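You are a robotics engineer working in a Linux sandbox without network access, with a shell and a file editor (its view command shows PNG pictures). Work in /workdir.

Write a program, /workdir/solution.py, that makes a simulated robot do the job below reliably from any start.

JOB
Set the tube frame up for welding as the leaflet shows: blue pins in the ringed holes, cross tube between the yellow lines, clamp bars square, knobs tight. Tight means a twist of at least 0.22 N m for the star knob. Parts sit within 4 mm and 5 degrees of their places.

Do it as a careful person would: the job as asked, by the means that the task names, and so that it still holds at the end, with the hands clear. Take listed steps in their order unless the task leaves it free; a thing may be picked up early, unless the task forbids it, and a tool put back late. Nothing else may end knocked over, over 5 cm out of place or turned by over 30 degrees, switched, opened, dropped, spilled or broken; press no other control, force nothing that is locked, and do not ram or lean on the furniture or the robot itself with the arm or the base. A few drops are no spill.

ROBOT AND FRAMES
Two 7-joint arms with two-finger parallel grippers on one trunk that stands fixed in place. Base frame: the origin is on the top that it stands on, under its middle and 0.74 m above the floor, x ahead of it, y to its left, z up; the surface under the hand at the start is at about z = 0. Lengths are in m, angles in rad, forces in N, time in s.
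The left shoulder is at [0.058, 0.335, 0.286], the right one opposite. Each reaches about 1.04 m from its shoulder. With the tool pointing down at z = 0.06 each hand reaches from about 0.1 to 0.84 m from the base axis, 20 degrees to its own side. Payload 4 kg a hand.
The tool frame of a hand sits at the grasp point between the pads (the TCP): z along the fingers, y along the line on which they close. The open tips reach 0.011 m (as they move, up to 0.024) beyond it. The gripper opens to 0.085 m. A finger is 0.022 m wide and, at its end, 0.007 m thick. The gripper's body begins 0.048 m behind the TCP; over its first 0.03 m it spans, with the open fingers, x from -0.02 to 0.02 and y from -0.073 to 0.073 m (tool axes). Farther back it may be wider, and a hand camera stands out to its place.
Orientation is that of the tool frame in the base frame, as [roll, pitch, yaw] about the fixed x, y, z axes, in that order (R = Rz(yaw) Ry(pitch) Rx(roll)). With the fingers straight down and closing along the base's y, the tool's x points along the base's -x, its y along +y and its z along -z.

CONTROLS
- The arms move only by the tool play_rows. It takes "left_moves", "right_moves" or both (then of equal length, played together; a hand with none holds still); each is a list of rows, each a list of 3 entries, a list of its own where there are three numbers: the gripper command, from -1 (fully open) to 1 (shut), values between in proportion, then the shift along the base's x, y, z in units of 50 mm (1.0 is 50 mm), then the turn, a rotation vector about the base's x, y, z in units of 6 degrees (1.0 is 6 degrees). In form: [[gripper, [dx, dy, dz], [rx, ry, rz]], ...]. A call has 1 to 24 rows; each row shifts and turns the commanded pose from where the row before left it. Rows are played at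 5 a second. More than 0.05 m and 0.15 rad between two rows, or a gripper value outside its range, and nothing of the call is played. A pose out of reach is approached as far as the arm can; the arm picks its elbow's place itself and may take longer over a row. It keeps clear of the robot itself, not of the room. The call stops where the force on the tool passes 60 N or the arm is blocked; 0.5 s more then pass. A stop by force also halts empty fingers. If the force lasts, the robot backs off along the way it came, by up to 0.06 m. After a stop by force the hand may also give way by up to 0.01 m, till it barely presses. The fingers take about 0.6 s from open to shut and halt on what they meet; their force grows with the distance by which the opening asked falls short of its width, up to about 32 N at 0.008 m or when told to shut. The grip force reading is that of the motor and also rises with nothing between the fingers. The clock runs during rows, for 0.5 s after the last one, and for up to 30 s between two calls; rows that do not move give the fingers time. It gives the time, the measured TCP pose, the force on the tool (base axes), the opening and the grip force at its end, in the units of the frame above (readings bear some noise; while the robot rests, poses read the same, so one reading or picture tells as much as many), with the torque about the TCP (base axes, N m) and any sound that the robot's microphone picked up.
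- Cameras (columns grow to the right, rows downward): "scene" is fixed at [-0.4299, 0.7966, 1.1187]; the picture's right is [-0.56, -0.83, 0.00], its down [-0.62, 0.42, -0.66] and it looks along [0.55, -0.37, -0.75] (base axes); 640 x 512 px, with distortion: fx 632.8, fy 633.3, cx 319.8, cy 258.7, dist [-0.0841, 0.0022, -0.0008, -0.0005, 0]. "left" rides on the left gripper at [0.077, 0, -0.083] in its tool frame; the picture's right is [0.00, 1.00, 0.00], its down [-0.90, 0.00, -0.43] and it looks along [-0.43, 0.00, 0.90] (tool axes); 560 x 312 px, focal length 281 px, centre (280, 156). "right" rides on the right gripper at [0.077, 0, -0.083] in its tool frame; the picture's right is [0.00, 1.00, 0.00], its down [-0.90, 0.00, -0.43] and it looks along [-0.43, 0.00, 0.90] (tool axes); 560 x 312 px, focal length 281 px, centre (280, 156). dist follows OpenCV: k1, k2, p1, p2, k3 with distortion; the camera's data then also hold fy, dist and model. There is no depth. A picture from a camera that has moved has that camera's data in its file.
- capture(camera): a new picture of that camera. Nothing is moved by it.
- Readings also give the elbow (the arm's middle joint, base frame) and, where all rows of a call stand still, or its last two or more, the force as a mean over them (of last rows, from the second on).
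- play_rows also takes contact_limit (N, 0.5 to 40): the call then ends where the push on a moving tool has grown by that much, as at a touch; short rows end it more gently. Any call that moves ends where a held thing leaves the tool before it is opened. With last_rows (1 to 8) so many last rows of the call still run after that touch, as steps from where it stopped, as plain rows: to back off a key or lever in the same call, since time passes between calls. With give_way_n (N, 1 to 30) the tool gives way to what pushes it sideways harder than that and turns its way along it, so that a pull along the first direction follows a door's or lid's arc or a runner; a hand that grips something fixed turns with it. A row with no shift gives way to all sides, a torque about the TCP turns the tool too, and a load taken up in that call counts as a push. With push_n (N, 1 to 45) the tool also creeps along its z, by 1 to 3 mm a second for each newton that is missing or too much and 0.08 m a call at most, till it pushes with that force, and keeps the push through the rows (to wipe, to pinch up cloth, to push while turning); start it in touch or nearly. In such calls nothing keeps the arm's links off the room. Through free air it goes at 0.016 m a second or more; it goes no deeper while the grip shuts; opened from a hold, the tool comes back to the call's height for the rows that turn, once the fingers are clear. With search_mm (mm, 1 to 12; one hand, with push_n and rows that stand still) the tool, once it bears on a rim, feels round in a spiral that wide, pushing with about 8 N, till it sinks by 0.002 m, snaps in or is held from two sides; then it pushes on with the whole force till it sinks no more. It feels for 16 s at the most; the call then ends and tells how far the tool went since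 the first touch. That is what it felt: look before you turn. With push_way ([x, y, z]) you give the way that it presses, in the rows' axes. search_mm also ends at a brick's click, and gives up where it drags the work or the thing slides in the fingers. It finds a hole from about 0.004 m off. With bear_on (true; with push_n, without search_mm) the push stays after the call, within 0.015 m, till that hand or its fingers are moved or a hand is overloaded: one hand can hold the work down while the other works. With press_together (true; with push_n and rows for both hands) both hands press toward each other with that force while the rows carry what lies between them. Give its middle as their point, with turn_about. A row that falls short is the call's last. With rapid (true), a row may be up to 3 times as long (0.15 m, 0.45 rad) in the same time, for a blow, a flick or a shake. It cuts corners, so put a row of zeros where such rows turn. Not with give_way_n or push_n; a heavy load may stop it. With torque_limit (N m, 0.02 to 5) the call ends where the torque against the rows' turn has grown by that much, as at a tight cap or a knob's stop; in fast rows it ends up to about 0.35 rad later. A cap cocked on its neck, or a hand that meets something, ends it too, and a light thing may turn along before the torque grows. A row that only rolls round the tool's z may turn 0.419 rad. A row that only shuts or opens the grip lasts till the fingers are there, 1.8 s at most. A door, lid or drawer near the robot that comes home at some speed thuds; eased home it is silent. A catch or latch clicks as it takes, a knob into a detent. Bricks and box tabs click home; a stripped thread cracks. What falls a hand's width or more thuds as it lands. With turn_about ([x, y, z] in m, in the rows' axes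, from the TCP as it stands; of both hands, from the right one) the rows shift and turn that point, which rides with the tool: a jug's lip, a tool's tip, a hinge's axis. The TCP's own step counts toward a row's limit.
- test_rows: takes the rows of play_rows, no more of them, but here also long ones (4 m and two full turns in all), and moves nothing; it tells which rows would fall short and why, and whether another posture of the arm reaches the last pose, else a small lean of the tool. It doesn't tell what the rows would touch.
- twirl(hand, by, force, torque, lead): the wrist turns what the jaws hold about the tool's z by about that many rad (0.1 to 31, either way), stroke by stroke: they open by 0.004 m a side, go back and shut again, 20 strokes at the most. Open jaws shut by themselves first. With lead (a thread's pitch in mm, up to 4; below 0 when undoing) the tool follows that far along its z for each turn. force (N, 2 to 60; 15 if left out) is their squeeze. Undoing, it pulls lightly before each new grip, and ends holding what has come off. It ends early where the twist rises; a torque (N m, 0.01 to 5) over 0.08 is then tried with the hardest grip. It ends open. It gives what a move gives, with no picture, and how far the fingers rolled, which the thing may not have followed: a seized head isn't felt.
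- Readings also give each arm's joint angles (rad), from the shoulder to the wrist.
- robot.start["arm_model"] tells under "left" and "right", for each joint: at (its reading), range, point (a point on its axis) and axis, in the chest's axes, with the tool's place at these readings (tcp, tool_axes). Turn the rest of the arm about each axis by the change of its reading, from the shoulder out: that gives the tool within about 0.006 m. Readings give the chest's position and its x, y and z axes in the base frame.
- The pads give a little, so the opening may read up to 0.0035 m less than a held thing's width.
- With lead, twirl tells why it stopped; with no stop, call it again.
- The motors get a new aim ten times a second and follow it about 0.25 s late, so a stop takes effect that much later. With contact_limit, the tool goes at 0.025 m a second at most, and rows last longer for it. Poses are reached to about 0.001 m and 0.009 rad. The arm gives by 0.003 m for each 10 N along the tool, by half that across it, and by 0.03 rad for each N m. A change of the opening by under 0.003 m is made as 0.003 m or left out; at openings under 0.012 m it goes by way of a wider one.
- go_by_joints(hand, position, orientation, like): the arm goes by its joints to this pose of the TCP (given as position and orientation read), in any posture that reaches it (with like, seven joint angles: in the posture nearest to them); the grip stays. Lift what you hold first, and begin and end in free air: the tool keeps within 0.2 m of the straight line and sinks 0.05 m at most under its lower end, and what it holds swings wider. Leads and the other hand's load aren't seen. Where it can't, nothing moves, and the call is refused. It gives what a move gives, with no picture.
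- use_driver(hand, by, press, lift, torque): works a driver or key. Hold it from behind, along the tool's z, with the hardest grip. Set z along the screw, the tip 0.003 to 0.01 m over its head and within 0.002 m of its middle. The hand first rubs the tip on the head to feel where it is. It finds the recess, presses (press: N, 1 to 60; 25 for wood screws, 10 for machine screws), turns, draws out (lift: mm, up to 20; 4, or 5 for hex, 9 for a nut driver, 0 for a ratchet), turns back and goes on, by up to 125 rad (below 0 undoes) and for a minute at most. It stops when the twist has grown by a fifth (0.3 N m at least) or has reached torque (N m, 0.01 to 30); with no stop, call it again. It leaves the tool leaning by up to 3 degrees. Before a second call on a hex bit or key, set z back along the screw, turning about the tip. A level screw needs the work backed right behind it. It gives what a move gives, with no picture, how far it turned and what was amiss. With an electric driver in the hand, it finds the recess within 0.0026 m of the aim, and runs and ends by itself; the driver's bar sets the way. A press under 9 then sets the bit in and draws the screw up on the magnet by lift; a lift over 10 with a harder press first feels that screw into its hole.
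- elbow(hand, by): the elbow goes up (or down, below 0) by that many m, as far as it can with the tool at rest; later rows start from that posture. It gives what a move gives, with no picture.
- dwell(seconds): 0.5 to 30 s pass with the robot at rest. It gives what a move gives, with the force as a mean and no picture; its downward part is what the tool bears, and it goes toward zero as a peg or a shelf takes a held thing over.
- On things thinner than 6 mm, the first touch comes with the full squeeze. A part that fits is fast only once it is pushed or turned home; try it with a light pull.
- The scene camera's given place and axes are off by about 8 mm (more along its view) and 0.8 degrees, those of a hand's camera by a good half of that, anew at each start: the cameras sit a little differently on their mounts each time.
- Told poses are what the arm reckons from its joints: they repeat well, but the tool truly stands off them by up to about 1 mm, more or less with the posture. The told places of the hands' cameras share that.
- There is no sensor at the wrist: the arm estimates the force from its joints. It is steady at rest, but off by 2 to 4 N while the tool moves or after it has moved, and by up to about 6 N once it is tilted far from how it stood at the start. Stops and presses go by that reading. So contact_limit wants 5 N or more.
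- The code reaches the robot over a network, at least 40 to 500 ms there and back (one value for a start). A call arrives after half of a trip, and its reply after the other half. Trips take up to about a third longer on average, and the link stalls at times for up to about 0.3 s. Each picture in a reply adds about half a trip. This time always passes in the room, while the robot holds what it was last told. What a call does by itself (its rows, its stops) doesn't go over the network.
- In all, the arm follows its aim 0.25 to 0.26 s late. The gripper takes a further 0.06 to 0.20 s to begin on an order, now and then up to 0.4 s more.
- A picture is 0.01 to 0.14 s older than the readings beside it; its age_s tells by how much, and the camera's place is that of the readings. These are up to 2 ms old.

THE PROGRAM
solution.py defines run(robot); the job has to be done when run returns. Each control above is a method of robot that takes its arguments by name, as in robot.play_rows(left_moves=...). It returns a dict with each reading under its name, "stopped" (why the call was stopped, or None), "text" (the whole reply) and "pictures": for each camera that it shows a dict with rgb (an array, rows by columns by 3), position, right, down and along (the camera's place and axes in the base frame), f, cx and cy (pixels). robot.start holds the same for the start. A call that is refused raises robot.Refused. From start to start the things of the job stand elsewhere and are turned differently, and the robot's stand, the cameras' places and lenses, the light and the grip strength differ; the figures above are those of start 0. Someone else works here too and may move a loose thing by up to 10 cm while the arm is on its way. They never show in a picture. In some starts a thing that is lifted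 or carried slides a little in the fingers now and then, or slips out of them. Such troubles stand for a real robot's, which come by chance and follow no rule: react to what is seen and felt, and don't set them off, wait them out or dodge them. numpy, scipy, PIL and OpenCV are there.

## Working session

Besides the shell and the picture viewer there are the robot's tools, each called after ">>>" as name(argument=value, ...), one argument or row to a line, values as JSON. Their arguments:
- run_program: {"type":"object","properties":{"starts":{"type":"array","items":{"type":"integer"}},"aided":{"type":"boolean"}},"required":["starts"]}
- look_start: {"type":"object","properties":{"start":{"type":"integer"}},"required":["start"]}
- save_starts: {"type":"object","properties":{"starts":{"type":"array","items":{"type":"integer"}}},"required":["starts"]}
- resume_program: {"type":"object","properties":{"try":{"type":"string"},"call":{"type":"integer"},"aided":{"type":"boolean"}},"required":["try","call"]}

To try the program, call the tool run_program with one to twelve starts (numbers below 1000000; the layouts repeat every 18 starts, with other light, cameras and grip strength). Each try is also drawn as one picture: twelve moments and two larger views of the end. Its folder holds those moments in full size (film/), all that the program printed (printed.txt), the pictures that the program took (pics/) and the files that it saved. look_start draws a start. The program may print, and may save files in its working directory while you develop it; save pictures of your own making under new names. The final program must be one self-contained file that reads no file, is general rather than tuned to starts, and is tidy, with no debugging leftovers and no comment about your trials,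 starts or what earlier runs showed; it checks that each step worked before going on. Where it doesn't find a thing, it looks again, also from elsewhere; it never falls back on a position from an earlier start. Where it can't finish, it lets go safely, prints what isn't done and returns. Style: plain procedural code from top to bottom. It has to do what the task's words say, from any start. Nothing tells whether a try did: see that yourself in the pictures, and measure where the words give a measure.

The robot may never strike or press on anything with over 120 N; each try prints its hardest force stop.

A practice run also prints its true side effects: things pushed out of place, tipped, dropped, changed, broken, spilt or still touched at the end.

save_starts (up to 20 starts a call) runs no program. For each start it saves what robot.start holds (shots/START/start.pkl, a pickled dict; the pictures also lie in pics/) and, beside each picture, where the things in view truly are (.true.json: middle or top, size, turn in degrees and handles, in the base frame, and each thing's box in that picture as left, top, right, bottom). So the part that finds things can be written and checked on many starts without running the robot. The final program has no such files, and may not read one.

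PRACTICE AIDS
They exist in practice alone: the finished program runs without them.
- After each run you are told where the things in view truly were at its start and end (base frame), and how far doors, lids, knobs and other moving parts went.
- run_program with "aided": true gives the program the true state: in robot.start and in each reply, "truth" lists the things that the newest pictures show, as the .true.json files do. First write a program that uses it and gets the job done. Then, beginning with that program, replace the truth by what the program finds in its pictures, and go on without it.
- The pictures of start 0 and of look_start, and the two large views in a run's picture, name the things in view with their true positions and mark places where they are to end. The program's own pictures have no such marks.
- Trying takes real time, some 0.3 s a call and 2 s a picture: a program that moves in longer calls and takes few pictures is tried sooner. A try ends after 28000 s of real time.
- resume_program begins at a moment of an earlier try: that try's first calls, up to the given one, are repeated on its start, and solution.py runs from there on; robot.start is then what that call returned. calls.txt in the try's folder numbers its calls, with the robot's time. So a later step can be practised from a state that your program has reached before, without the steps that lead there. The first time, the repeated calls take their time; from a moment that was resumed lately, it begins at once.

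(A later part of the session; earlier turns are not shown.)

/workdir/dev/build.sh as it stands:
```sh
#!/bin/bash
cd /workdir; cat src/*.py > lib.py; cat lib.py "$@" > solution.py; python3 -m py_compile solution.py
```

```bash
cd /workdir && cat src/50_cal.py src/60_grip.py
```

```text
# ---------------------------------------------------------------- the plate, the cameras' mounts and the leaflet

def find_plate():
    places = np.zeros((0, 2))
    for x, y, lean in ((0.33, 0.11, -0.25), (0.40, 0.0, -0.25), (0.28, 0.2, -0.25), (0.3, -0.05, 0.0), (0.42, 0.15, 0.0)):
        travel("right", np.array([x, y, 0.35, 0.0, lean, 0.0]))
        view = look("right")
        places = np.vstack([places, ring_candidates(view)])
        W.plate = plate_from_rings(places)
        if W.plate is not None:
            return view
    raise Trouble("the jig plate was not found")


def calibrate(hand):
    """Measure the plate's place and the error of this hand's camera mount from views of the holes."""
    side = np.sign(twist_of(hand, pose_now(hand)))
    views = []
    for u, v, z, twist in ((0, -0.02, 0.28, 2.6), (-0.09, -0.04, 0.15, 2.5), (0.09, -0.04, 0.15, 2.5),
                           (0, 0, 0.15, 1.3), (0, 0, 0.15, 0.0), (0, 0, 0.15, -1.3), (0, 0, 0.15, -2.5)):
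        try:
            travel(hand, upright(hand, on_plate((u, v)), z, side * twist))
        except OutOfReach:
            continue
        views.append(look(hand))
    if len(views) < 5:
        raise Trouble("the %s hand can't get over the jig" % hand)

    def misses(x):
        return np.concatenate([(project(mounted(view, x[3:]), on_plate(marks, plate=x[:3])) - pixels).ravel()
                               for view, (marks, pixels) in zip(views, seen)] + [x[3:] / 0.02])

    first = plate_from_rings(ring_candidates(views[0]))
    x = np.concatenate([W.plate if first is None else first, W.mount[hand]])
    for count, reach in ((1, 6), (3, 8), (4, 14), (7, 14), (7, 3)):
        seen = [plate_marks(mounted(view, x[3:]), x[:3], reach) for view in views[:count]]
        x = least_squares(misses, x, loss="soft_l1", f_scale=0.4, x_scale=0.01).x
    if sum(len(marks) >= 6 for marks, _ in seen) < 5 or np.median(np.abs(misses(x))) > 0.4:
        raise Trouble("the %s camera could not be calibrated" % hand)
    W.plate, W.plate_for[hand], W.mount[hand] = x[:3], x[:3], x[3:]
    W.white[hand] = W.white[hand] * plate_colour(views)
    return [corrected(view) for view in views]


def plate_colour(views):
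    """The cast of the grey plate between its holes."""
    spots = on_plate(HOLES[(HOLES < HOLES.max(axis=0)).all(axis=1)] + 0.025)
    colours = np.vstack([sample(view.smooth, project(view, spots))[in_view(view, project(view, spots))] for view in views])
    colours = colours[colours.sum(axis=1) >= np.quantile(colours.sum(axis=1), 0.33)]
    return np.median(colours / colours.mean(axis=1, keepdims=True), axis=0)


def leaflet_block(at, yaw):
    """The leaflet by the middle of its lower edge: a sheet that leans back by 30 degrees."""
    return block(at + 0.0965 * heading(yaw + np.pi / 2), yaw, (0.21, 0.0965), 0.167, slope=1.732)


def find_leaflet(views):
    """Find the pale sheet that stands behind the plate by its outline against the bench."""
    across, up = np.linspace(-0.19, 0.19, 14), np.linspace(0.02, 0.16, 7)
    edges = np.array([(u, 0.0, 0, 1) for u in across] + [(-0.21, s, 1, 0) for s in up] + [(0.21, s, -1, 0) for s in up])
    sheet = np.array([[1, 0, 0], [0, 0.5, 0.866]])
    inside, outside = (edges[:, :2] + 0.007 * edges[:, 2:]) @ sheet, (edges[:, :2] - 0.007 * edges[:, 2:]) @ sheet
    places = on_plate([(u, v) for u in np.arange(-0.16, 0.161, 0.006) for v in np.arange(0.13, 0.33, 0.005)]) * [1, 1, 0]
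    reds = [np.log(view.smooth[..., 0] + 10) for view in views]
    best = (0.0, None)
    for yaw in W.plate[2] + np.radians(np.arange(-16, 17, 2)):
        total, count = 0.0, 0.0
        for view, red in zip(views, reds):
            near, far = (project(view, places[:, None] + points @ spin(yaw).T) for points in (inside, outside))
            shown = in_view(view, near) & in_view(view, far)
            total += (shown * np.clip(sample(red, near) - sample(red, far), -0.4, 0.4) / 0.4)
            count += shown
        score = (total / np.maximum(count, 1)).mean(axis=1)
        if score.max() > best[0]:
            best = (score.max(), leaflet_block(places[score.argmax()], yaw))
    return best[1] if best[0] > 0.5 else None


def begin(robot):
    W.robot, W.plate, W.plate_for, W.leaflet, W.parts, W.active = robot, None, {}, None, [], "left"
    W.mount = {hand: np.zeros(6) for hand in HANDS}
    W.white = {hand: np.ones(3, np.float32) for hand in HANDS}
    W.grip = {hand: -1.0 for hand in HANDS}
    W.held = {hand: None for hand in HANDS}
    W.heights = np.full(MAP_POINTS.shape[:2], CLUTTER_TOP)
    W.distance_to = {CLUTTER_TOP: np.zeros(MAP_POINTS.shape[:2], np.float32)}
    W.last_seen, W.ruled_out, W.sought, W.came_from, W.in_doubt = {}, [], set(), None, False
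    W.refused = {hand: [] for hand in HANDS}
    W.grips = {kind: grips_for(kind) for kind in HALF}
    W.places = job_places()
    note(robot.start)
    W.shoulder = {hand: np.add(robot.start["chest position"], robot.start["arm_model"][hand]["point"][0]) * [1, 1, 0]
                  + robot.start["chest position"][2] * UP for hand in HANDS}



# ---------------------------------------------------------------- choosing how to hold a part

def grips_for(kind):
    """The ways to hold a part: the tool's place and axes in the part's frame, the width held, and a cost."""
    faces = [(0, 0)] + {"pin": [(0, np.pi)], "knob": [(0, np.pi)], "cross tube": []}.get(kind, [(np.pi / 2, 0), (-np.pi / 2, 0)])
    yaws = {"pin": (0,), "knob": (np.pi / 2, -np.pi / 2, 0, np.pi)}.get(kind, (0, np.pi))
    leans = (0, 0.2, 0.4, 0.55) + ((0.8, 1.02, 1.15) if kind in ROUND else ())
    offsets = {"long tube": (0, 0.025, 0.05), "short tube": (0, 0.03, 0.042), "cross tube": (0, 0.02),
               "clamp bar": (0, 0.025, 0.05)}.get(kind, (0,))
    above = {"pin": (0.004, 0.007), "knob": (0.007, 0.004), "clamp bar": (0.002,)}.get(kind, (0.004,))
    grips = []
    for face, yaw, lean, offset, rise in itertools.product(faces, yaws, both_ways(leans), both_ways(offsets), above):
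        frame, axes = turned([*face, 0]), axes_of([0, 0, 0, yaw, lean, 0])
        _, width, height = np.abs(HALF[kind] @ frame)
        if kind == "knob":
            width, offset = 0.0213, 0.0014 * frame[0, 0] * abs(np.sin(yaw)) + 0.0045 * frame[0, 0] * abs(np.cos(yaw))
        if face[0]:
            rise = 0.011
        middle, tips = rise / 2, rise - height + 0.011 * abs(np.sin(lean))
        at = [offset, 0, middle] + axes[:, 2] * ((middle - tips) / np.cos(lean) - tip_length(2 * width))
        near_end = HALF[kind][0] - offset * np.cos(yaw + np.pi)
        camera = at + axes @ [0.082, 0, -0.088]
        if kind in ROUND or camera[2] > 0.055 or abs(camera[0]) > HALF[kind][0] + 0.04:
            cost = (0.8 * lean ** 2 + 6 * abs(offset) + 0.1 * (rise != above[0]) + 0.3 * (kind == "knob") * abs(np.cos(yaw))
                    + 0.3 * (kind == "short tube" and near_end > 0.075))
            grips.append((frame @ at, frame @ axes, round(2 * width, 4), cost))
    return SimpleNamespace(**dict(zip(("at", "axes", "width", "cost"), map(np.array, zip(*grips)))))


def both_ways(values):
    return sorted({side * value for value in values for side in (-1, 1)})


def alike_turns(kind, setting_down):
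    """The turns about its own z that make no difference to a part."""
    count = {"pin": 16, "knob": 16 if setting_down else 5, "long tube": 1, "short tube": 1}.get(kind, 2)
    return np.array([spin(2 * np.pi * k / count) for k in range(count)])


def hold_costs(hand, part, lying, setting_down, play):
    """For each grip and alike turn: the tool's pose on a part, and what it costs (inf where it can't be had).

    lying is the known part that is meant, and so no obstacle; play is how much wider the jaws stand.
    """
    grips, frames = W.grips[part.kind], part.axes @ alike_turns(part.kind, setting_down)
    at, axes = part.at + np.einsum("sij,gj->gsi", frames, grips.at), frames @ grips.axes[:, None]
    poses, costs = np.zeros(at.shape[:2] + (6,)), np.full(at.shape[:2], np.inf)
    blocks = obstacles(lying)
    blocks = blocks[[block_distances(part.at, other[None]) < 0.33 for other in blocks]]
    for width in np.unique(grips.width):
        some = (axes[..., 2, 2] < -0.35) & (np.abs(axes[..., 2, 1]) < 0.85) & (grips.width == width)[:, None]
        if not some.any():
            continue
        poses[some] = pose_of(at[some], axes[some])
        reach = np.full(some.shape, -1.0)
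        reach[some] = np.minimum(ease(hand, poses[some]), ease(hand, raised(poses[some], HOVER)))
        some &= reach > 0.03
        if not some.any():
            continue
        low, over, high = (clearance(balls_at(raised(poses[some], rise), hand_balls(width + play)), blocks)
                           for rise in (0, 0.006, HOVER))
        cost = (3 * np.maximum(0.35 - reach[some], 0) + 120 * np.maximum(0.0075 - over, 0) + 20 * np.maximum(0.02 - high, 0)
                + 1.5 * (1 + axes[some][:, 2, 2]) + 3 * np.abs(axes[some][:, 2, 1]) + refused_cost(hand, poses[some]))
        costs[some] = np.where((low > 0.001) & (high > 0.004), cost, np.inf)
    return poses, costs


def refused_cost(hand, poses):
    """A cost for being like a pose at which this arm has failed."""
    cost = np.zeros(len(poses))
    for pose in W.refused[hand]:
        apart = np.linalg.norm(wrist_of(hand, poses) - wrist_of(hand, pose), axis=1) / 0.07
        cost += 1.5 * np.exp(-apart ** 2 - (wrap(poses[:, 3] - pose[3]) / 0.8) ** 2)
    return cost


def on_edge(part):
    """Whether a tube or bar has no flat side down."""
    return part.kind not in ROUND and abs(part.axes[2, 1]) > 0.5


def release_play(target):
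    return 0.004 if on_edge(target) else RELEASE_PLAY


def best_move(hand, part, picks, target, screwed=False):
    """The cheapest way for this hand to take a part and set it down as the target; None if there is none."""
    grips, (pick_poses, pick_costs) = W.grips[part.kind], picks
    put_poses, put_costs = hold_costs(hand, target, part, True, release_play(target))
    if screwed:
        put_costs[grips.axes[:, 2, 2] > -0.999] = np.inf
    roll = np.abs(twist_of(hand, pick_poses.reshape(-1, 6)).reshape(pick_costs.shape)[:, :, None]
                  - twist_of(hand, put_poses.reshape(-1, 6)).reshape(put_costs.shape)[:, None])
    total = grips.cost[:, None, None] + pick_costs[:, :, None] + put_costs[:, None] + 0.04 * roll
    grip, pick, put = np.unravel_index(np.argmin(total), total.shape)
    if np.isinf(total.min()):
        return None
    return SimpleNamespace(hand=hand, part=part, grip=grip, pick=pick_poses[grip, pick], put=put_poses[grip, put],
                           target=target, cost=total.min() + 0.1 * (hand != W.active))


def direct_moves(part, place, play):
    moves = [best_move(hand, part, hold_costs(hand, part, part, False, play), target_of(place, hand), place.kind == "knob")
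             for hand in HANDS]
    return [move for move in moves if move]


def resting_poses(part):
    """Poses on free spots of the bench: how a part may be let go there, and how it is then meant to lie.

    What lies on its side or upside down can't be turned all the way; it is let go where it tips the right way.
    """
    spots = on_plate([(u, v) for u in np.arange(-0.48, 0.49, 0.04) for v in np.arange(-0.32, 0.2, 0.04)]) * [1, 1, 0]
    blocks = np.array([other for other in obstacles(part) if other[5] > 0])
    room = clearance(np.pad(spots + 0.005 * UP, ((0, 0), (0, 1)))[:, None], blocks)
    chosen = []
    for k in np.argsort(np.linalg.norm(spots - on_plate((0, 0)), axis=1) - 1.5 * np.minimum(room, 0.09)):
        if room[k] > 0.05 and all(np.linalg.norm(spots[k] - spot) > 0.1 for spot in chosen):
            chosen.append(spots[k])
    tilts = [np.eye(3)]
    if part.kind in ROUND and part.axes[2, 2] < -0.3:
        tilts = [turned([0, -angle, 0]) for angle in (1.15, np.pi / 2)]
    elif on_edge(part):
        tilts = [turned([0.66 * np.sign(part.axes[2, 1]), 0, 0])]
    yaws = [0] if part.kind in ROUND and len(tilts) == 1 else W.plate[2] + np.arange(8) * np.pi / 4
    for spot, tilt, yaw in itertools.product(chosen[:8], tilts, yaws):
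        loosed, rest = (new_part(part.kind, spot, axes) for axes in (spin(yaw) @ tilt, spin(yaw)))
        for pose in (loosed, rest):
            pose.at[2] = 0.004 * on_edge(pose) - corners_of(pose)[:, 2].min()
        if clearance(part_balls(rest), blocks) > 0.02:
            yield loosed, rest


def detour_moves(part, place, play):
    """Moves to a free spot from which the part can then be taken to a place of its kind."""
    picks, moves = {hand: hold_costs(hand, part, part, False, play) for hand in HANDS}, []
    hands = [hand for hand in HANDS if np.isfinite(picks[hand][1]).any()]
    for loosed, rest in resting_poses(part) if hands else ():
        first = [move for move in (best_move(hand, part, picks[hand], loosed) for hand in hands) if move]
        onward = direct_moves(rest, place, PICK_PLAY) if first else []
        for move in first if onward else []:
            move.cost += min(other.cost for other in onward)
            moves.append(move)
        if len(moves) > 8:
            break
    return moves


def has_way(move):
    """Whether there is a clear way to the part, and with it to its target."""
    hand, grips = move.hand, W.grips[move.part.kind]
    over_pick, over_put, width = raised(move.pick, HOVER), raised(move.put, HOVER), grips.width[move.grip]
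    laden_balls = laden(width, as_held(move.part.kind, move.grip))
    if way_between(hand, pose_now(hand), over_pick, hand_balls(width + move.play), obstacles()) is None:
        W.refused[hand].append(move.pick)
    elif way_between(hand, over_pick, over_put, laden_balls, obstacles(move.part)) is None:
        W.refused[hand] += [move.pick, move.put]
    else:
        return True
    return False


def as_held(kind, grip):
    """A part in the tool's frame, in this grip."""
    at, axes = W.grips[kind].at[grip], W.grips[kind].axes[grip]
    return new_part(kind, -at @ axes, axes.T)


def choose_move(parts, place, ways=(direct_moves, detour_moves), plays=(PICK_PLAY, 0.008)):
    """A move that takes one of the parts to the place, or else nearer to that."""
    for moves_for, play in itertools.product(ways, plays):
        for _ in range(6):
            moves = [move for part in parts for move in moves_for(part, place, play)]
            if not moves:
                break
            move = min(moves, key=lambda move: move.cost)
            move.play, move.place = play, place if moves_for is direct_moves else None
            if has_way(move):
                return move
    raise Trouble("no way was found to move the %s" % place.kind)
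```

```bash
cd /workdir && cat src/65_move.py src/70_job.py
```

```text
# ---------------------------------------------------------------- picking up and setting down

def settle(hand, goal):
    """Shift to a pose, and again while the hand stays off it."""
    for gain in (1.0, 1.0, 0.6, 0.6, 0.6):
        miss = difference(goal, pose_now(hand))
        if np.linalg.norm(miss[:2]) < 0.0004 and abs(miss[2]) < 0.001 and np.abs(miss[3:]).max() < 0.008:
            return
        must_shift(hand, pose_now(hand) + gain * miss, 0.015)


def feel_to(hand, goal, step, force):
    """Move gently toward a pose till something is felt; returns how far off the hand is then."""
    for _ in range(3):
        before = pose_now(hand)
        stop = shift(hand, goal, step, contact_limit=force)
        heed(hand, stop if stop and "as much as was asked" not in stop else None)
        if not stop or np.linalg.norm((pose_now(hand) - before)[:3]) < 0.0015:
            break
    return np.linalg.norm((goal - pose_now(hand))[:3])


def pose_to_hold(part, held, near):
    """The tool pose closest to near at which the held part would lie as this one does."""
    turns = alike_turns(part.kind, False)
    if part.kind == "pin" or (part.kind == "knob" and not part.views):
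        turns = np.array([spin(np.radians(k)) for k in range(360)])
    axes = part.axes @ turns @ held.axes.T
    axes = axes[np.argmax(np.einsum("nij,ij->n", axes, axes_of(near)))]
    return pose_of(part.at - axes @ held.at, axes)


def held_in_room(hand):
    pose, held = pose_now(hand), W.held[hand]
    return new_part(held.kind, pose[:3] + axes_of(pose) @ held.at, axes_of(pose) @ held.axes)


def set_held(hand, part):
    pose = pose_now(hand)
    W.held[hand] = new_part(part.kind, (part.at - pose[:3]) @ axes_of(pose), axes_of(pose).T @ part.axes)


def look_again(hand, part):
    """Measure a part once more from right above it, since someone may have moved it."""
    view = look(hand)
    seen = fitted(part, [view], FLAT)
    change = seen.at - part.at
    if seen.quality < 0.6 or np.linalg.norm(change) > 0.005:
        for other in loose(part.kind):
            there = fitted(other, [view], FLAT)
            if other is not part and there.shown > 0.8 and there.quality < 0.5:
                mislaid(other)
        mislaid(part)
        find_parts([view], part.kind)
        for other in loose(part.kind):
            other.sure &= not any(other_view is view for other_view in other.views)
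        raise Trouble("the %s is no longer where it was" % part.kind)
    if part.kind == "long tube":
        change -= part.axes[:, 0] * (change @ part.axes[:, 0])
    part.at, part.axes = part.at + change, seen.axes
    update_map(view)


def take_hold(move):
    """Go to a part and shut the jaws on it."""
    hand, part = move.hand, move.part
    held, width = as_held(part.kind, move.grip), W.grips[part.kind].width[move.grip]
    take_over(hand)
    set_jaws(hand, width + move.play)
    try:
        travel(hand, raised(move.pick, HOVER))
        look_again(hand, part)
        pose = pose_to_hold(part, held, move.pick)
        if not can_follow(hand, line(pose_now(hand), pose, 0.02)):
            raise OutOfReach("the %s hand can't get down to the %s" % (hand, part.kind))
    except OutOfReach:
        W.refused[hand].append(move.pick)
        raise
    settle(hand, raised(pose, corners_of(part)[:, 2].max() - pose[2] + tip_length(width) + 0.006))
    part.sure = False
    if feel_to(hand, pose, 0.005, 12) > 0.003:
        W.refused[hand].append(move.pick)
        raise Trouble("the fingers met something beside the %s" % part.kind)
    set_jaws(hand, 0.0)
    if abs(opening(hand) - width) > 0.0035:
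        W.refused[hand].append(move.pick)
        raise Trouble("the %s was not gripped" % part.kind)
    forget(part)
    set_held(hand, part)
    W.held[hand].at[1], W.held[hand].axes = held.at[1], held.axes
    W.came_from = (held_in_room(hand), pose_now(hand))


def lift(hand, step=0.02):
    must_shift(hand, raised(pose_now(hand), HOVER), step)


def let_go(hand):
    """Open the jaws a little and draw the hand clear; returns the part as it was left."""
    part, fingers = held_in_room(hand), axes_of(pose_now(hand))[:, 2]
    W.held[hand] = None
    W.parts.append(part)
    set_jaws(hand, opening(hand) + release_play(part))
    if on_edge(part):
        must_shift(hand, moved(pose_now(hand), -0.03 * unit(fingers * [1, 1, 0]) + 0.001 * UP), 0.004)
    lift(hand)
    return part


def measure_in_hand(hand):
    """Find how the held part sits between the fingers; if not about as it was gripped, it has slid or swung."""
    view, part, axes = look(hand), held_in_room(hand), axes_of(pose_now(hand))
    seen = fitted(part, [view], AS_GRIPPED, frame=axes)
    slid = np.linalg.norm(seen.at - part.at) > 0.003
    if slid or seen.quality < 0.6:
        shifts = (0, -0.006, 0.006)[:1 if part.kind == "long tube" else 3]
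        guesses = [new_part(part.kind, part.at + axes @ (x, 0, z), turned(swung * axes[:, 1]) @ part.axes)
                   for x, z, swung in itertools.product(shifts, (0, 0.006), (0, -0.2, 0.2))]
        other = max((fitted(guess, [view], SLID, frame=axes) for guess in guesses), key=quality)
        seen = other if other.quality > max(seen.quality + (0.05 if slid else 0.3), 0.85) else seen
    if seen.quality > 0.6:
        set_held(hand, seen)


def lower(hand, goal, rim):
    """Lower the held part onto its seat, feeling round for that if the part lands on a rim this high."""
    feel_to(hand, raised(goal, -0.003), 0.002, 10)
    if pose_now(hand)[2] > goal[2] + 0.003 and rim:
        play(hand, [still_row(hand)] * 3, push_n=14, search_mm=5, push_way=[0, 0, -1])
        feel_to(hand, raised(pose_now(hand), goal[2] - 0.003 - pose_now(hand)[2]), 0.002, 10)
        if pose_now(hand)[2] > goal[2] + 0.4 * rim:
            raise Trouble("the %s would not go down into its place" % W.held[hand].kind)


def screw_on(hand):
    """Turn the held knob, which is on its stud, till it is tight."""
    for _ in range(7):
        stop = note(W.robot.twirl(hand=hand, by=15, lead=KNOB_PITCH, torque=KNOB_TORQUE))["stopped"]
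        if stop:
            break
    W.grip[hand] = 1 - opening(hand) / 0.0425
    if "torque asked" not in (stop or ""):
        let_go(hand)
        raise Trouble("the knob did not come tight: %s" % stop)


def set_down(hand, target, near, place=None):
    """Carry the held part to a target, lower it till it rests, and let go; returns it as it was left."""
    aside = np.zeros(3) if place is None else spin(W.plate[2]) @ place.aside
    rim = RIM[target.kind] if over_plate(target.at) or in_pin_block(target) else 0.0
    try:
        travel(hand, raised(near, HOVER))
        measure_in_hand(hand)
        goal = pose_to_hold(target, W.held[hand], near)
        if not can_follow(hand, line(pose_now(hand), goal, 0.02)):
            raise OutOfReach("the %s hand can't get down with the %s" % (hand, target.kind))
    except OutOfReach:
        W.refused[hand].append(near)
        raise
    settle(hand, raised(moved(goal, aside), max(rim + 0.006, 0.012)))
    if place is not None and place.kind == "knob":
        lower(hand, raised(goal, KNOB_THREAD), rim - KNOB_THREAD)
        screw_on(hand)
    else:
        lower(hand, raised(moved(goal, aside), -0.003 * on_edge(target)), rim)
    if aside.any():
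        slide_to(hand, moved(goal, -0.3 * aside))
    return let_go(hand)


def slide_to(hand, goal):
    """Slide the held part on its seat to a pose, or till it meets something."""
    goal = raised(goal, pose_now(hand)[2] - goal[2])
    for gain in (1.0, 0.8, 0.6):
        miss = difference(goal, pose_now(hand))
        along = abs(miss[:3] @ held_in_room(hand).axes[:, 0])
        if gain == 1.0 or along > 0.0003 or abs(miss[3]) > 0.012:
            feel_to(hand, pose_now(hand) + gain * miss, 0.001, 12)


def carry(move):
    take_hold(move)
    lift(move.hand, 0.012)
    return set_down(move.hand, move.target, move.put, move.place)


def adjust(move):
    """Put right a part that is nearly in its place, without lifting it."""
    hand = move.hand
    take_hold(move)
    if move.part.kind == "knob":
        screw_on(hand)
    else:
        goal = pose_to_hold(move.target, W.held[hand], pose_now(hand))
        slide_to(hand, moved(goal, -0.3 * spin(W.plate[2]) @ move.place.aside))
    return let_go(hand)


def set_free(hand):
    """Lower whatever is still between the fingers onto what is under it, and open them."""
    if W.held[hand] is not None:
        part, W.held[hand] = held_in_room(hand), None
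        mislaid(part)
        if opening(hand) > 0.006:
            shift(hand, raised(pose_now(hand), -part.at[2]), 0.004, contact_limit=8)
    set_jaws(hand, max(opening(hand) + RELEASE_PLAY, 0.04))


def fish_out(spot):
    """Take a knob that lies somehow at this spot of the jig, and leave it on the bench where it shows well."""
    offsets = sorted(itertools.product((0, -0.01, 0.01), (0, -0.01, 0.01), (0, 0.008, 0.016, 0.024, 0.032)), key=np.linalg.norm)
    guesses = (new_part("knob", spot * [1, 1, 0] + (PLATE_TOP + 0.012) * UP + spin(W.plate[2]) @ offset, spin(W.plate[2]))
               for offset in offsets)
    guess = next((guess for guess in guesses if hold_costs(W.active, guess, guess, False, WIDE_PLAY)[1].min() < 2), None)
    move = choose_move([guess] if guess else [], W.places[-1], (detour_moves,), (WIDE_PLAY,))
    hand = move.hand
    take_over(hand)
    W.refused[hand].append(move.pick)
    set_jaws(hand, W.grips["knob"].width[move.grip] + WIDE_PLAY)
    travel(hand, raised(move.pick, HOVER))
    feel_to(hand, move.pick, 0.004, 8)
    set_jaws(hand, 0.0)
    W.in_doubt, W.held[hand], W.came_from = True, as_held("knob", move.grip), None
    lift(hand, 0.012)
    travel(hand, raised(move.put, HOVER))
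    set_free(hand)
    lift(hand)


# ---------------------------------------------------------------- the job

def job_places():
    """The parts' places on the jig, in the leaflet's order."""
    def place(kind, uv, height, yaw=0.0, aside=(0.0, 0.0)):
        return SimpleNamespace(kind=kind, uv=uv, height=height, yaw=yaw, aside=np.append(aside, 0), part=None, tries=0)

    return ([place("pin", ring, 0.011) for ring in RINGS]
            + [place("long tube", (0, side * 0.0775), 0.01, np.pi * (side < 0), (0, -side * 0.0025)) for side in (1, -1)]
            + [place("short tube", (side * 0.1275, 0), 0.01, -side * np.pi / 2) for side in (1, -1)]
            + [place("cross tube", (0, 0), 0.01, np.pi / 2)]
            + [place("clamp bar", stud, 0.025, np.pi / 2) for stud in STUDS]
            + [place("knob", stud, 0.042) for stud in STUDS])


def target_of(place, hand):
    plate = W.plate_for[hand]
    return new_part(place.kind, on_plate(place.uv, place.height, plate), spin(plate[2] + place.yaw))


def loose(kind):
    return [part for part in known(kind) if not any(place.part is part for place in W.places)]


def close_views(hand, points, count, avoid=()):
    """Views of points from close by, each from another side."""
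    views = list(avoid)
    for _ in range(count):
        view, _ = go_and_look(hand, points, 0.21, np.zeros(len(points)), views)
        if view is not None:
            views.append(view)
    return views[len(avoid):]


def examine(part):
    """Work out afresh how a part lies from two close views; it is forgotten if they don't show it."""
    for hand in sorted(HANDS, key=lambda hand: hand != W.active):
        take_over(hand)
        views = close_views(hand, spine_of(part), 2)
        if len(views) == 2:
            break
    forget(part)
    first, seen = len(W.parts), measured(part, views)
    if seen.quality < 0.9 or seen.shown < 0.8:
        find_parts(views, part.kind, fallen=True)
    if seen.quality > 0.7 and all(other.quality < seen.quality for other in W.parts[first:] if other.kind == part.kind):
        W.parts[first:] = [seen]
    for other in W.parts[first:]:
        other.sure = len(other.views) == len(views) and np.linalg.norm(other.at - part.at) < 0.1
    if not any(same_part(part, other) for other in W.parts[first:]):
        W.ruled_out.append(part)
        mislaid(part)
    for view in views:
        update_map(view)


def around(point, radius):
    points = np.array([(x, y, 0) for x in np.linspace(-1, 1, 7) for y in np.linspace(-1, 1, 7) if np.hypot(x, y) < 1.1])
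    return points * radius + [point[0], point[1], 0.025]


def all_found(kind):
    return sum(part.sure for part in known(kind)) == COUNT[kind]


def jig_views():
    return [registered(view) for view in scan(W.active, on_plate(HOLES, 0.02), 0.24)]


def clear_jig():
    """Look for a knob that has fallen onto the jig, and take it off; one that is on a stud stays there."""
    spot = odd_spot(review())
    views = [] if spot is None else [registered(view) for view in close_views(W.active, around(spot, 0.03), 3)]
    spot = odd_spot(views)
    if spot is None:
        return
    for place in W.places[-2:]:
        seen = seated(place, views)
        if place.part is None and seen.quality > 0.75 and np.linalg.norm((seen.at - spot)[:2]) < 0.03:
            seen.sure = True
            return W.parts.append(seen)
    fish_out(spot)


def search(kind):
    """Look for missing parts: round where one was last, then on their side of the bench, then everywhere."""
    if kind == "knob" and kind in W.last_seen and over_plate(W.last_seen[kind], 0.07):
        clear_jig()
    own = "left" if kind in TUBES else "right"
    areas = [(W.active, around(W.last_seen[kind], radius), nearest)
             for radius, nearest in ((0.11, 0.27), (0.24, 0.34)) if kind in W.last_seen]
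    areas += [(own, bench_points(*SIDE[own]), 0.3)]
    areas += [(hand, bench_points(*span, -0.4, 0.42), 0.33) for hand, span in (("right", (-0.2, 0.7)), ("left", (-0.7, 0.3)))]
    W.ruled_out = []
    for hand, points, nearest in () if all_found(kind) else areas:
        views = []
        for fallen in (False, True):
            take_over(hand)
            views += scan(hand, points, nearest, views)
            for _ in range(4):
                find_parts(views, kind, fallen)
                doubtful = [part for part in loose(kind) if not part.sure]
                if all_found(kind):
                    return
                if not doubtful:
                    break
                for part in doubtful:
                    examine(part)
    W.last_seen[kind] = on_plate((0, 0))


def misplacement(part, target):
    """How far a part is off: along, across and up (m), and its turn (rad)."""
    axis = 2 if part.kind in ROUND else 1
    facing = part.axes[:, axis] @ target.axes[:, axis]
    turn = np.arccos(min(1.0, facing if part.kind in ROUND + MITRED else abs(facing)))
    return np.abs(np.append((part.at - target.at) @ target.axes, turn))


def allowance(place):
    """How far off a part may be. The long tubes have to be exact for the short ones to go in between."""
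    open_ends = any(other.kind == "short tube" and other.part is None for other in W.places)
    if place.kind == "long tube" and open_ends and place.tries < 5:
        return np.array([0.0007, 0.0012, 0.0025, 0.012])
    return np.array([0.003, 0.0025, 0.003, 0.04])


def seated(place, views):
    """The part that the views show in or right by a place, with how well they show it."""
    target = target_of(place, W.active)
    return max((fitted(new_part(place.kind, target.at, spin(turn) @ target.axes), views, SEATED)
                for turn in (np.arange(5) * 0.25 if place.kind == "knob" else [0.0])), key=quality)


def check_place(place, part, views):
    """Look at a part that should be in its place, from more sides if need be, and note whether it is."""
    target, limit = target_of(place, W.active), allowance(place)
    exact, own = limit[0] < 0.001, []
    while True:
        seen = seated(place, own if exact else views + own)
        clear = seen.quality > (0.78 if exact else 0.6) and seen.shown > (0.85 if exact else 0.2)
        good = clear and (misplacement(seen, target) < limit).all()
        more = [] if good or (clear and own) or len(own) > 1 else close_views(W.active, spine_of(target), 1, own)
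        if not more:
            break
        own += map(registered, more)
    part.sure, part.quality, part.shown = seen.quality > 0.78 or good, seen.quality, seen.shown
    if part.sure:
        part.at, part.axes, part.views = seen.at, seen.axes, seen.views
    place.part = part if good else None


def clamped(place):
    """Whether a tight knob holds the part of this place, so that it is not to be touched."""
    knobs = [other for other in W.places if other.kind == "knob" and other.part is not None]
    return any(place.kind in MITRED or np.allclose(place.uv, knob.uv) for knob in knobs)


def review(everything=False):
    """Make sure that what has been placed is still in place; returns the views of the jig."""
    views = jig_views()
    for place in [place for place in W.places if place.part is not None and (everything or not clamped(place))]:
        check_place(place, place.part, views)
    W.in_doubt = False
    return views


def nearly_placed(part, place):
    height = RIM["knob"] + 0.002 if part.kind == "knob" else 0.003
    reach = 0.004 if part.kind in ROUND else 0.015
    return part.kind == place.kind and (misplacement(part, target_of(place, W.active)) < (reach, reach, height, 0.25)).all()


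def fill(place):
    """Do the next thing toward filling a place."""
    kind = place.kind
    doubtful = [part for part in W.parts if not part.sure and (part.kind == kind or over_plate(part.at, 0.03))]
    if doubtful:
        return examine(doubtful[0])
    if not all_found(kind) and not (kind in W.sought and loose(kind)):
        search(kind)
        W.sought.add(kind)
        if not loose(kind):
            raise Trouble("no %s was found" % kind)
        return
    if W.in_doubt:
        review()
        return
    strays = [part for other in COUNT for part in loose(other) if over_plate(part.at, 0.03) and part.at[2] > 0.035
              and not any(nearly_placed(part, spot) for spot in W.places)]
    there = [part for part in loose(kind) if nearly_placed(part, place)]
    if strays and (there or strays[0].kind != kind):
        carry(choose_move(strays[:1], next(spot for spot in W.places if spot.kind == strays[0].kind), (detour_moves,)))
        W.in_doubt = True
    elif there and kind != "knob" and (misplacement(there[0], target_of(place, W.active)) < allowance(place)).all():
        place.part = there[0]
    else:
        spare = [part for part in loose(kind) if not any(nearly_placed(part, spot) for spot in W.places)]
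        move = choose_move(there or [part for part in strays if part.kind == kind] or spare or loose(kind), place)
        part = adjust(move) if there and move.place else carry(move)
        W.in_doubt = bool(strays)
        if move.place:
            place.tries += 1
            check_place(place, part, [registered(look(move.hand))])


def recover(hand):
    """Get a hand free after trouble: what it still holds is put back, and it is lifted clear."""
    if W.held[hand] is not None:
        W.in_doubt |= bool(over_plate(pose_now(hand)[:3], 0.12))
        try:
            heed(hand, W.now["stopped"] if "left the tool" in (W.now["stopped"] or "") else None)
            if W.came_from is not None:
                must_shift(hand, raised(pose_now(hand), max(0.14 - pose_now(hand)[2], 0.0)))
                set_down(hand, *W.came_from)
        except Trouble:
            set_free(hand)
    if W.held[hand] is not None or W.grip[hand] > 0.9:
        set_free(hand)
    shift(hand, raised(pose_now(hand), max(0.14 - pose_now(hand)[2], 0.0)))


def attempt(step, *arguments):
    """Do a step and tell whether it went through; after trouble the hand is got free."""
    try:
        step(*arguments)
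        return True
    except (Trouble, W.robot.Refused) as trouble:
        print("Trouble: %s." % trouble)
    recover(W.active)
    return False


def survey(hand):
    """Calibrate a hand's camera, and find the parts on its side of the bench."""
    take_over(hand)
    first = [] if W.plate_for else [find_plate()]
    views = calibrate(hand)
    if W.leaflet is None:
        W.leaflet = find_leaflet(views + [corrected(view) for view in first])
    for view in views:
        update_map(view)
    views = views[:1] + scan(hand, bench_points(*SIDE[hand]))
    for kind in ("long tube",) if hand == "left" else ("pin", "clamp bar", "knob"):
        find_parts(views, kind)


def set_up():
    """Fill the places in their order, and look the jig over before each clamping step."""
    troubles, reviewed = 0, set()
    for _ in range(150):
        place = next((place for place in W.places if place.part is None), None)
        if place is None or troubles > 10 or place.tries > 12:
            return
        if place.kind in ("clamp bar", "knob") and place.kind not in reviewed:
            reviewed.add(place.kind)
            W.in_doubt = True
        if not attempt(fill, place):
            troubles += 1 if loose(place.kind) else 2
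        elif place.part is not None:
            troubles = 0


def run(robot):
    begin(robot)
    if all(any(attempt(survey, hand) for _ in range(3)) for hand in ("right", "left")):
        set_up()
        attempt(review, True)
    attempt(park, W.active)
    for place in W.places:
        if place.part is None:
            print("Not done: the %s at (%.3f, %.3f) on the jig." % (place.kind, *place.uv))
```

```bash
cd /workdir && cat dev/log.py dev/drop.py dev/sum.sh dev/mont.py; ls runs/017_start46 | head -30
```

```text
# ---- dev logging (not part of the final program)
import pickle, time, traceback, sys
np.set_printoptions(precision=4,suppress=True,linewidth=170)
KIND={'stop pin':'pin','long mitred tube':'long tube','short mitred tube':'short tube','cross tube':'cross tube','clamp bar':'clamp bar','star knob':'knob'}
D=SimpleNamespace(rev=False,cap=2200,n=0,truth=[],pics=0,depth=0,views=[])
def P(p): 
    if p is None: return 'None'
    return '%s at %s yaw %.1f up %.3f q%.2f s%.2f%s'%(p.kind,np.round(p.at,4),np.degrees(bearing(p.axes[:,0])),p.axes[2,2],p.quality,p.shown,' sure' if p.sure else '')+T(p)
def T(p):
    c=[t for t in D.truth if KIND.get(t['name'])==p.kind]
    if not c: return ''
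    t=min(c,key=lambda t:np.linalg.norm(np.array(t['centre'])-p.at))
    mid=p.at-(0.008*p.axes[:,2] if p.kind=='pin' else 0)
    return ' | err %s mm tilt %s yaw %s'%(np.round((mid-t['centre'])*1000,1),t['tilt'],t['yaw'])
def L(*a): print('[%d %.0fs p%d]'%(D.n,W.now['t'],D.pics),*a)
JF=open('joints.txt','w')
class Spy:
    def __init__(s,r): s.r=r; s.start=r.start; s.Refused=r.Refused
    def __getattr__(s,name):
        f=getattr(s.r,name)
        def g(**k):
            D.n+=1
            if hasattr(W,'now') and W.now['t']>D.cap: raise SystemExit('cap')
            try: out=f(**k)
            except s.r.Refused as e: L('REFUSED',name,str(e)[:300]); raise
            if name=='capture': D.pics+=1
            if 'left_joint angles' in out: JF.write('%d %s %.0f L %s %s R %s %s\n'%(D.n,name,out['t'],out['left_joint angles'],out['left_position'],out['right_joint angles'],out['right_position'])); JF.flush()
            if out.get('truth'): D.truth=out['truth']
            if out.get('stopped') and 'changed by as much' not in out['stopped']: L('   stop',name,out['stopped'][:150])
            snd=[l for l in out['text'].split('\n') if not l.startswith(('left_','right_','chest','t:','left j','right j')) and l.strip()]
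            if name=='test_rows':
                if 'fall short' in out['text']: L('   test_rows',out['text'][:300].replace('\n',' '))
            elif name!='capture' and (name=='twirl' or (name!='elbow' and any(w in ' '.join(snd) for w in ('sound','thud','short','click','crack','felt','heard','touch')))): L('   text',name,' '.join(snd)[:400])
            return out
        return g
def wrapf(name,before=None,after=None):
    f=globals()[name]
    def g(*a,**k):
        if before: before(*a,**k)
        t0=time.process_time(); out=f(*a,**k); D.dt=time.process_time()-t0
        if after: after(out,*a,**k)
        return out
    globals()[name]=g
wrapf('calibrate',after=lambda o,h:L('calibrated',h,W.plate,W.mount[h]))
wrapf('survey',after=lambda o,h:h=='left' and [L('survey leaflet',W.leaflet)]+[L('  ',P(p)) for p in W.parts])
wrapf('choose_move',after=lambda m,ps,pl,*a:L('MOVE',pl.kind,pl.uv,m.hand,'cost %.2f'%m.cost,'pick',m.pick,'put',m.put,'play',m.play,'direct' if m.place else 'DETOUR','cpu %.1f'%D.dt))
wrapf('look_again',after=lambda o,h,p:L('  again',P(p)))
wrapf('review',before=lambda *a:(L('review'),setattr(D,'rev',True)),after=lambda *a:setattr(D,'rev',False))
wrapf('odd_spot',after=lambda o,v:L('odd',o,len(v)))
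wrapf('fish_out',before=lambda s:L('fish',s))
wrapf('unwind',before=lambda h:swivel(h)>.8 and L('unwind',h))
wrapf('adjust',before=lambda m:L('  adjust'))
wrapf('slide_to',after=lambda o,h,g:L('  slid',np.round(difference(pose_now(h),g)*1000,1),W.now[h+'_force']))
wrapf('go_plainly',after=lambda o,h,g:L('  plainly',h,W.now[h+'_joint angles']))
wrapf('take_hold',after=lambda o,m:L('  picked gap',opening(m.hand),'held',W.held[m.hand].at))
def _mb(h): D.h0=W.held[h]
wrapf('measure_in_hand',before=_mb,after=lambda o,h:L('  in hand',np.round((W.held[h].at-D.h0.at)*1000,1),'turn',np.round(np.degrees(Rotation.from_matrix(W.held[h].axes@D.h0.axes.T).as_rotvec()),1),'' if W.held[h] is not D.h0 else 'NOT SEEN',P(held_in_room(h))))
wrapf('lower',after=lambda o,h,g,*a:L('  lowered',np.round(difference(pose_now(h),g)*1000,1),W.now[h+'_force']))
wrapf('screw_on',after=lambda o,h:L('  screwed',pose_now(h)))
wrapf('check_place',after=lambda o,pl,p,*a:(not D.rev or not pl.part or p.quality<.8) and L('  check','OK' if pl.part else 'BAD',np.round(misplacement(p,target_of(pl,W.active))*1000,1),P(p)))
wrapf('examine',before=lambda p:L('examine',P(p)),after=lambda o,p:[L('   ->',P(q)) for q in loose(p.kind)])
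wrapf('search',before=lambda k:L('search',k))
wrapf('recover',before=lambda h:L('recover',h,pose_now(h),opening(h)))
import copy,gzip
def dump(*a):
    parts=W.parts+[p for p in W.held.values() if p]+W.ruled_out
    keep=[(p,p.views) for p in parts]+[(pl.part,pl.part.views) for pl in W.places if pl.part]+([(W.came_from[0],W.came_from[0].views)] if W.came_from else [])
    for p,v in keep: p.views=[None]*len(v)
    d={k:v for k,v in vars(W).items() if k not in ('robot','grips')}; d['now']={k:v for k,v in W.now.items() if k!='pictures'}; d['truth']=D.truth
    pickle.dump(d,gzip.open('state_%d.pkl'%D.n,'wb',1))
    for p,v in keep[::-1]: p.views=v
wrapf('fill',before=dump)
_run=run
def run(robot):
    try: _run(Spy(robot))
    except BaseException: traceback.print_exc(file=sys.stdout)
    L('END cpu %.0f'%time.process_time())
    print(' '*3000)

# ---- dev: deliberate drops
D.cap=3200
def _run_drop(robot):
    D.rng=np.random.default_rng(int(np.asarray(robot.start['pictures']['scene']['rgb']).sum()))
    D.mode=MODE or 'AB'[D.rng.integers(2)]; D.dropped={}; print('DROP mode',D.mode)
    _orig_run(robot)
_orig_run=_run; _run=_run_drop
_follow=follow
def follow(hand,way):
    held=W.held[hand]
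    if held is not None and getattr(D,'armed',False) and len(way)>2:
        D.armed=False; k=int(D.rng.integers(1,len(way)))
        _follow(hand,way[:k]); rows=rows_through(hand,way[k:k+2],0.04)
        for r in rows: r[0]=float(1-(opening(hand)+0.02)/0.0425)
        L('DROP',P(held_in_room(hand)))
        play(hand,rows); set_jaws(hand,0.0); heed(hand); raise Trouble('dev drop')
    _follow(hand,way)
_carry=carry
def carry(move):
    D.armed=False
    if move.place is not None:
        key=id(move.place); p={'A':{'pin':.6,'long tube':.5,'short tube':.5,'cross tube':.7},'B':{'clamp bar':.8,'knob':1.0}}[D.mode].get(move.place.kind,0)
        if key not in D.dropped: D.dropped[key]=1; D.armed=D.rng.random()<p
    return _carry(move)
_fill=fill
def fill(place):
    if D.mode=='A' and place.kind=='clamp bar' and not W.in_doubt: raise SystemExit('mode A done')
    return _fill(place)
MODE=None
#!/bin/bash
# short digest of a run batch
for d in /workdir/runs/$1_start*; do echo "== $(basename $d) $(grep END $d/printed.txt)"; grep -h "Trouble\|Not done\|Letting\|Traceback\|Error\|SystemExit\|search\|examine\|BAD\|adjust\|unwind\|DETOUR\|fish\|odd\|REFUSED\|DROP\|thud" $d/printed.txt | sed 's/ | err.*//; s/ pick \[.*\] play/ play/' | cut -c1-${2:-120} | head -${3:-14}; done
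import sys,glob,cv2,numpy as np
run=sys.argv[1]; fs=sorted(glob.glob(f'/workdir/runs/{run}/pics/*.png'),key=lambda f:(int(f.split('/')[-1].split('_')[0]),f))
cols=3
ims=[]
for a in sys.argv[2:]:
    if ':' in a:
        lo,hi=a.split(':'); sel=fs[int(lo or 0):int(hi) if hi else None]
    elif a[0]=='n': sel=[f for f in fs if int(f.split('/')[-1].split('_')[0])==int(a[1:])]
    else: sel=[fs[int(a)]]
    for f in sel:
        im=cv2.resize(cv2.imread(f),(560,312)); cv2.putText(im,f.split('/')[-1][:-4],(4,14),0,0.5,(0,255,255),1); ims.append(im)
while len(ims)%cols: ims.append(ims[0]*0)
cv2.imwrite('/workdir/view/a.png',np.vstack([np.hstack(ims[k:k+cols]) for k in range(0,len(ims),cols)]))
calls.txt
film.png
joints.txt
printed.txt
solution.py
state_111.pkl
state_137.pkl
state_163.pkl
state_188.pkl
state_215.pkl
state_239.pkl
state_268.pkl
state_290.pkl
state_325.pkl
state_345.pkl
state_367.pkl
state_405.pkl
state_438.pkl
state_444.pkl
state_450.pkl
state_467.pkl
state_473.pkl
state_495.pkl
state_514.pkl
state_521.pkl
state_530.pkl
state_556.pkl
state_571.pkl
state_577.pkl
state_593.pkl
```

```bash
cd /workdir && dev/build.sh && wc -l solution.py
```

```text
1972 solution.py
```

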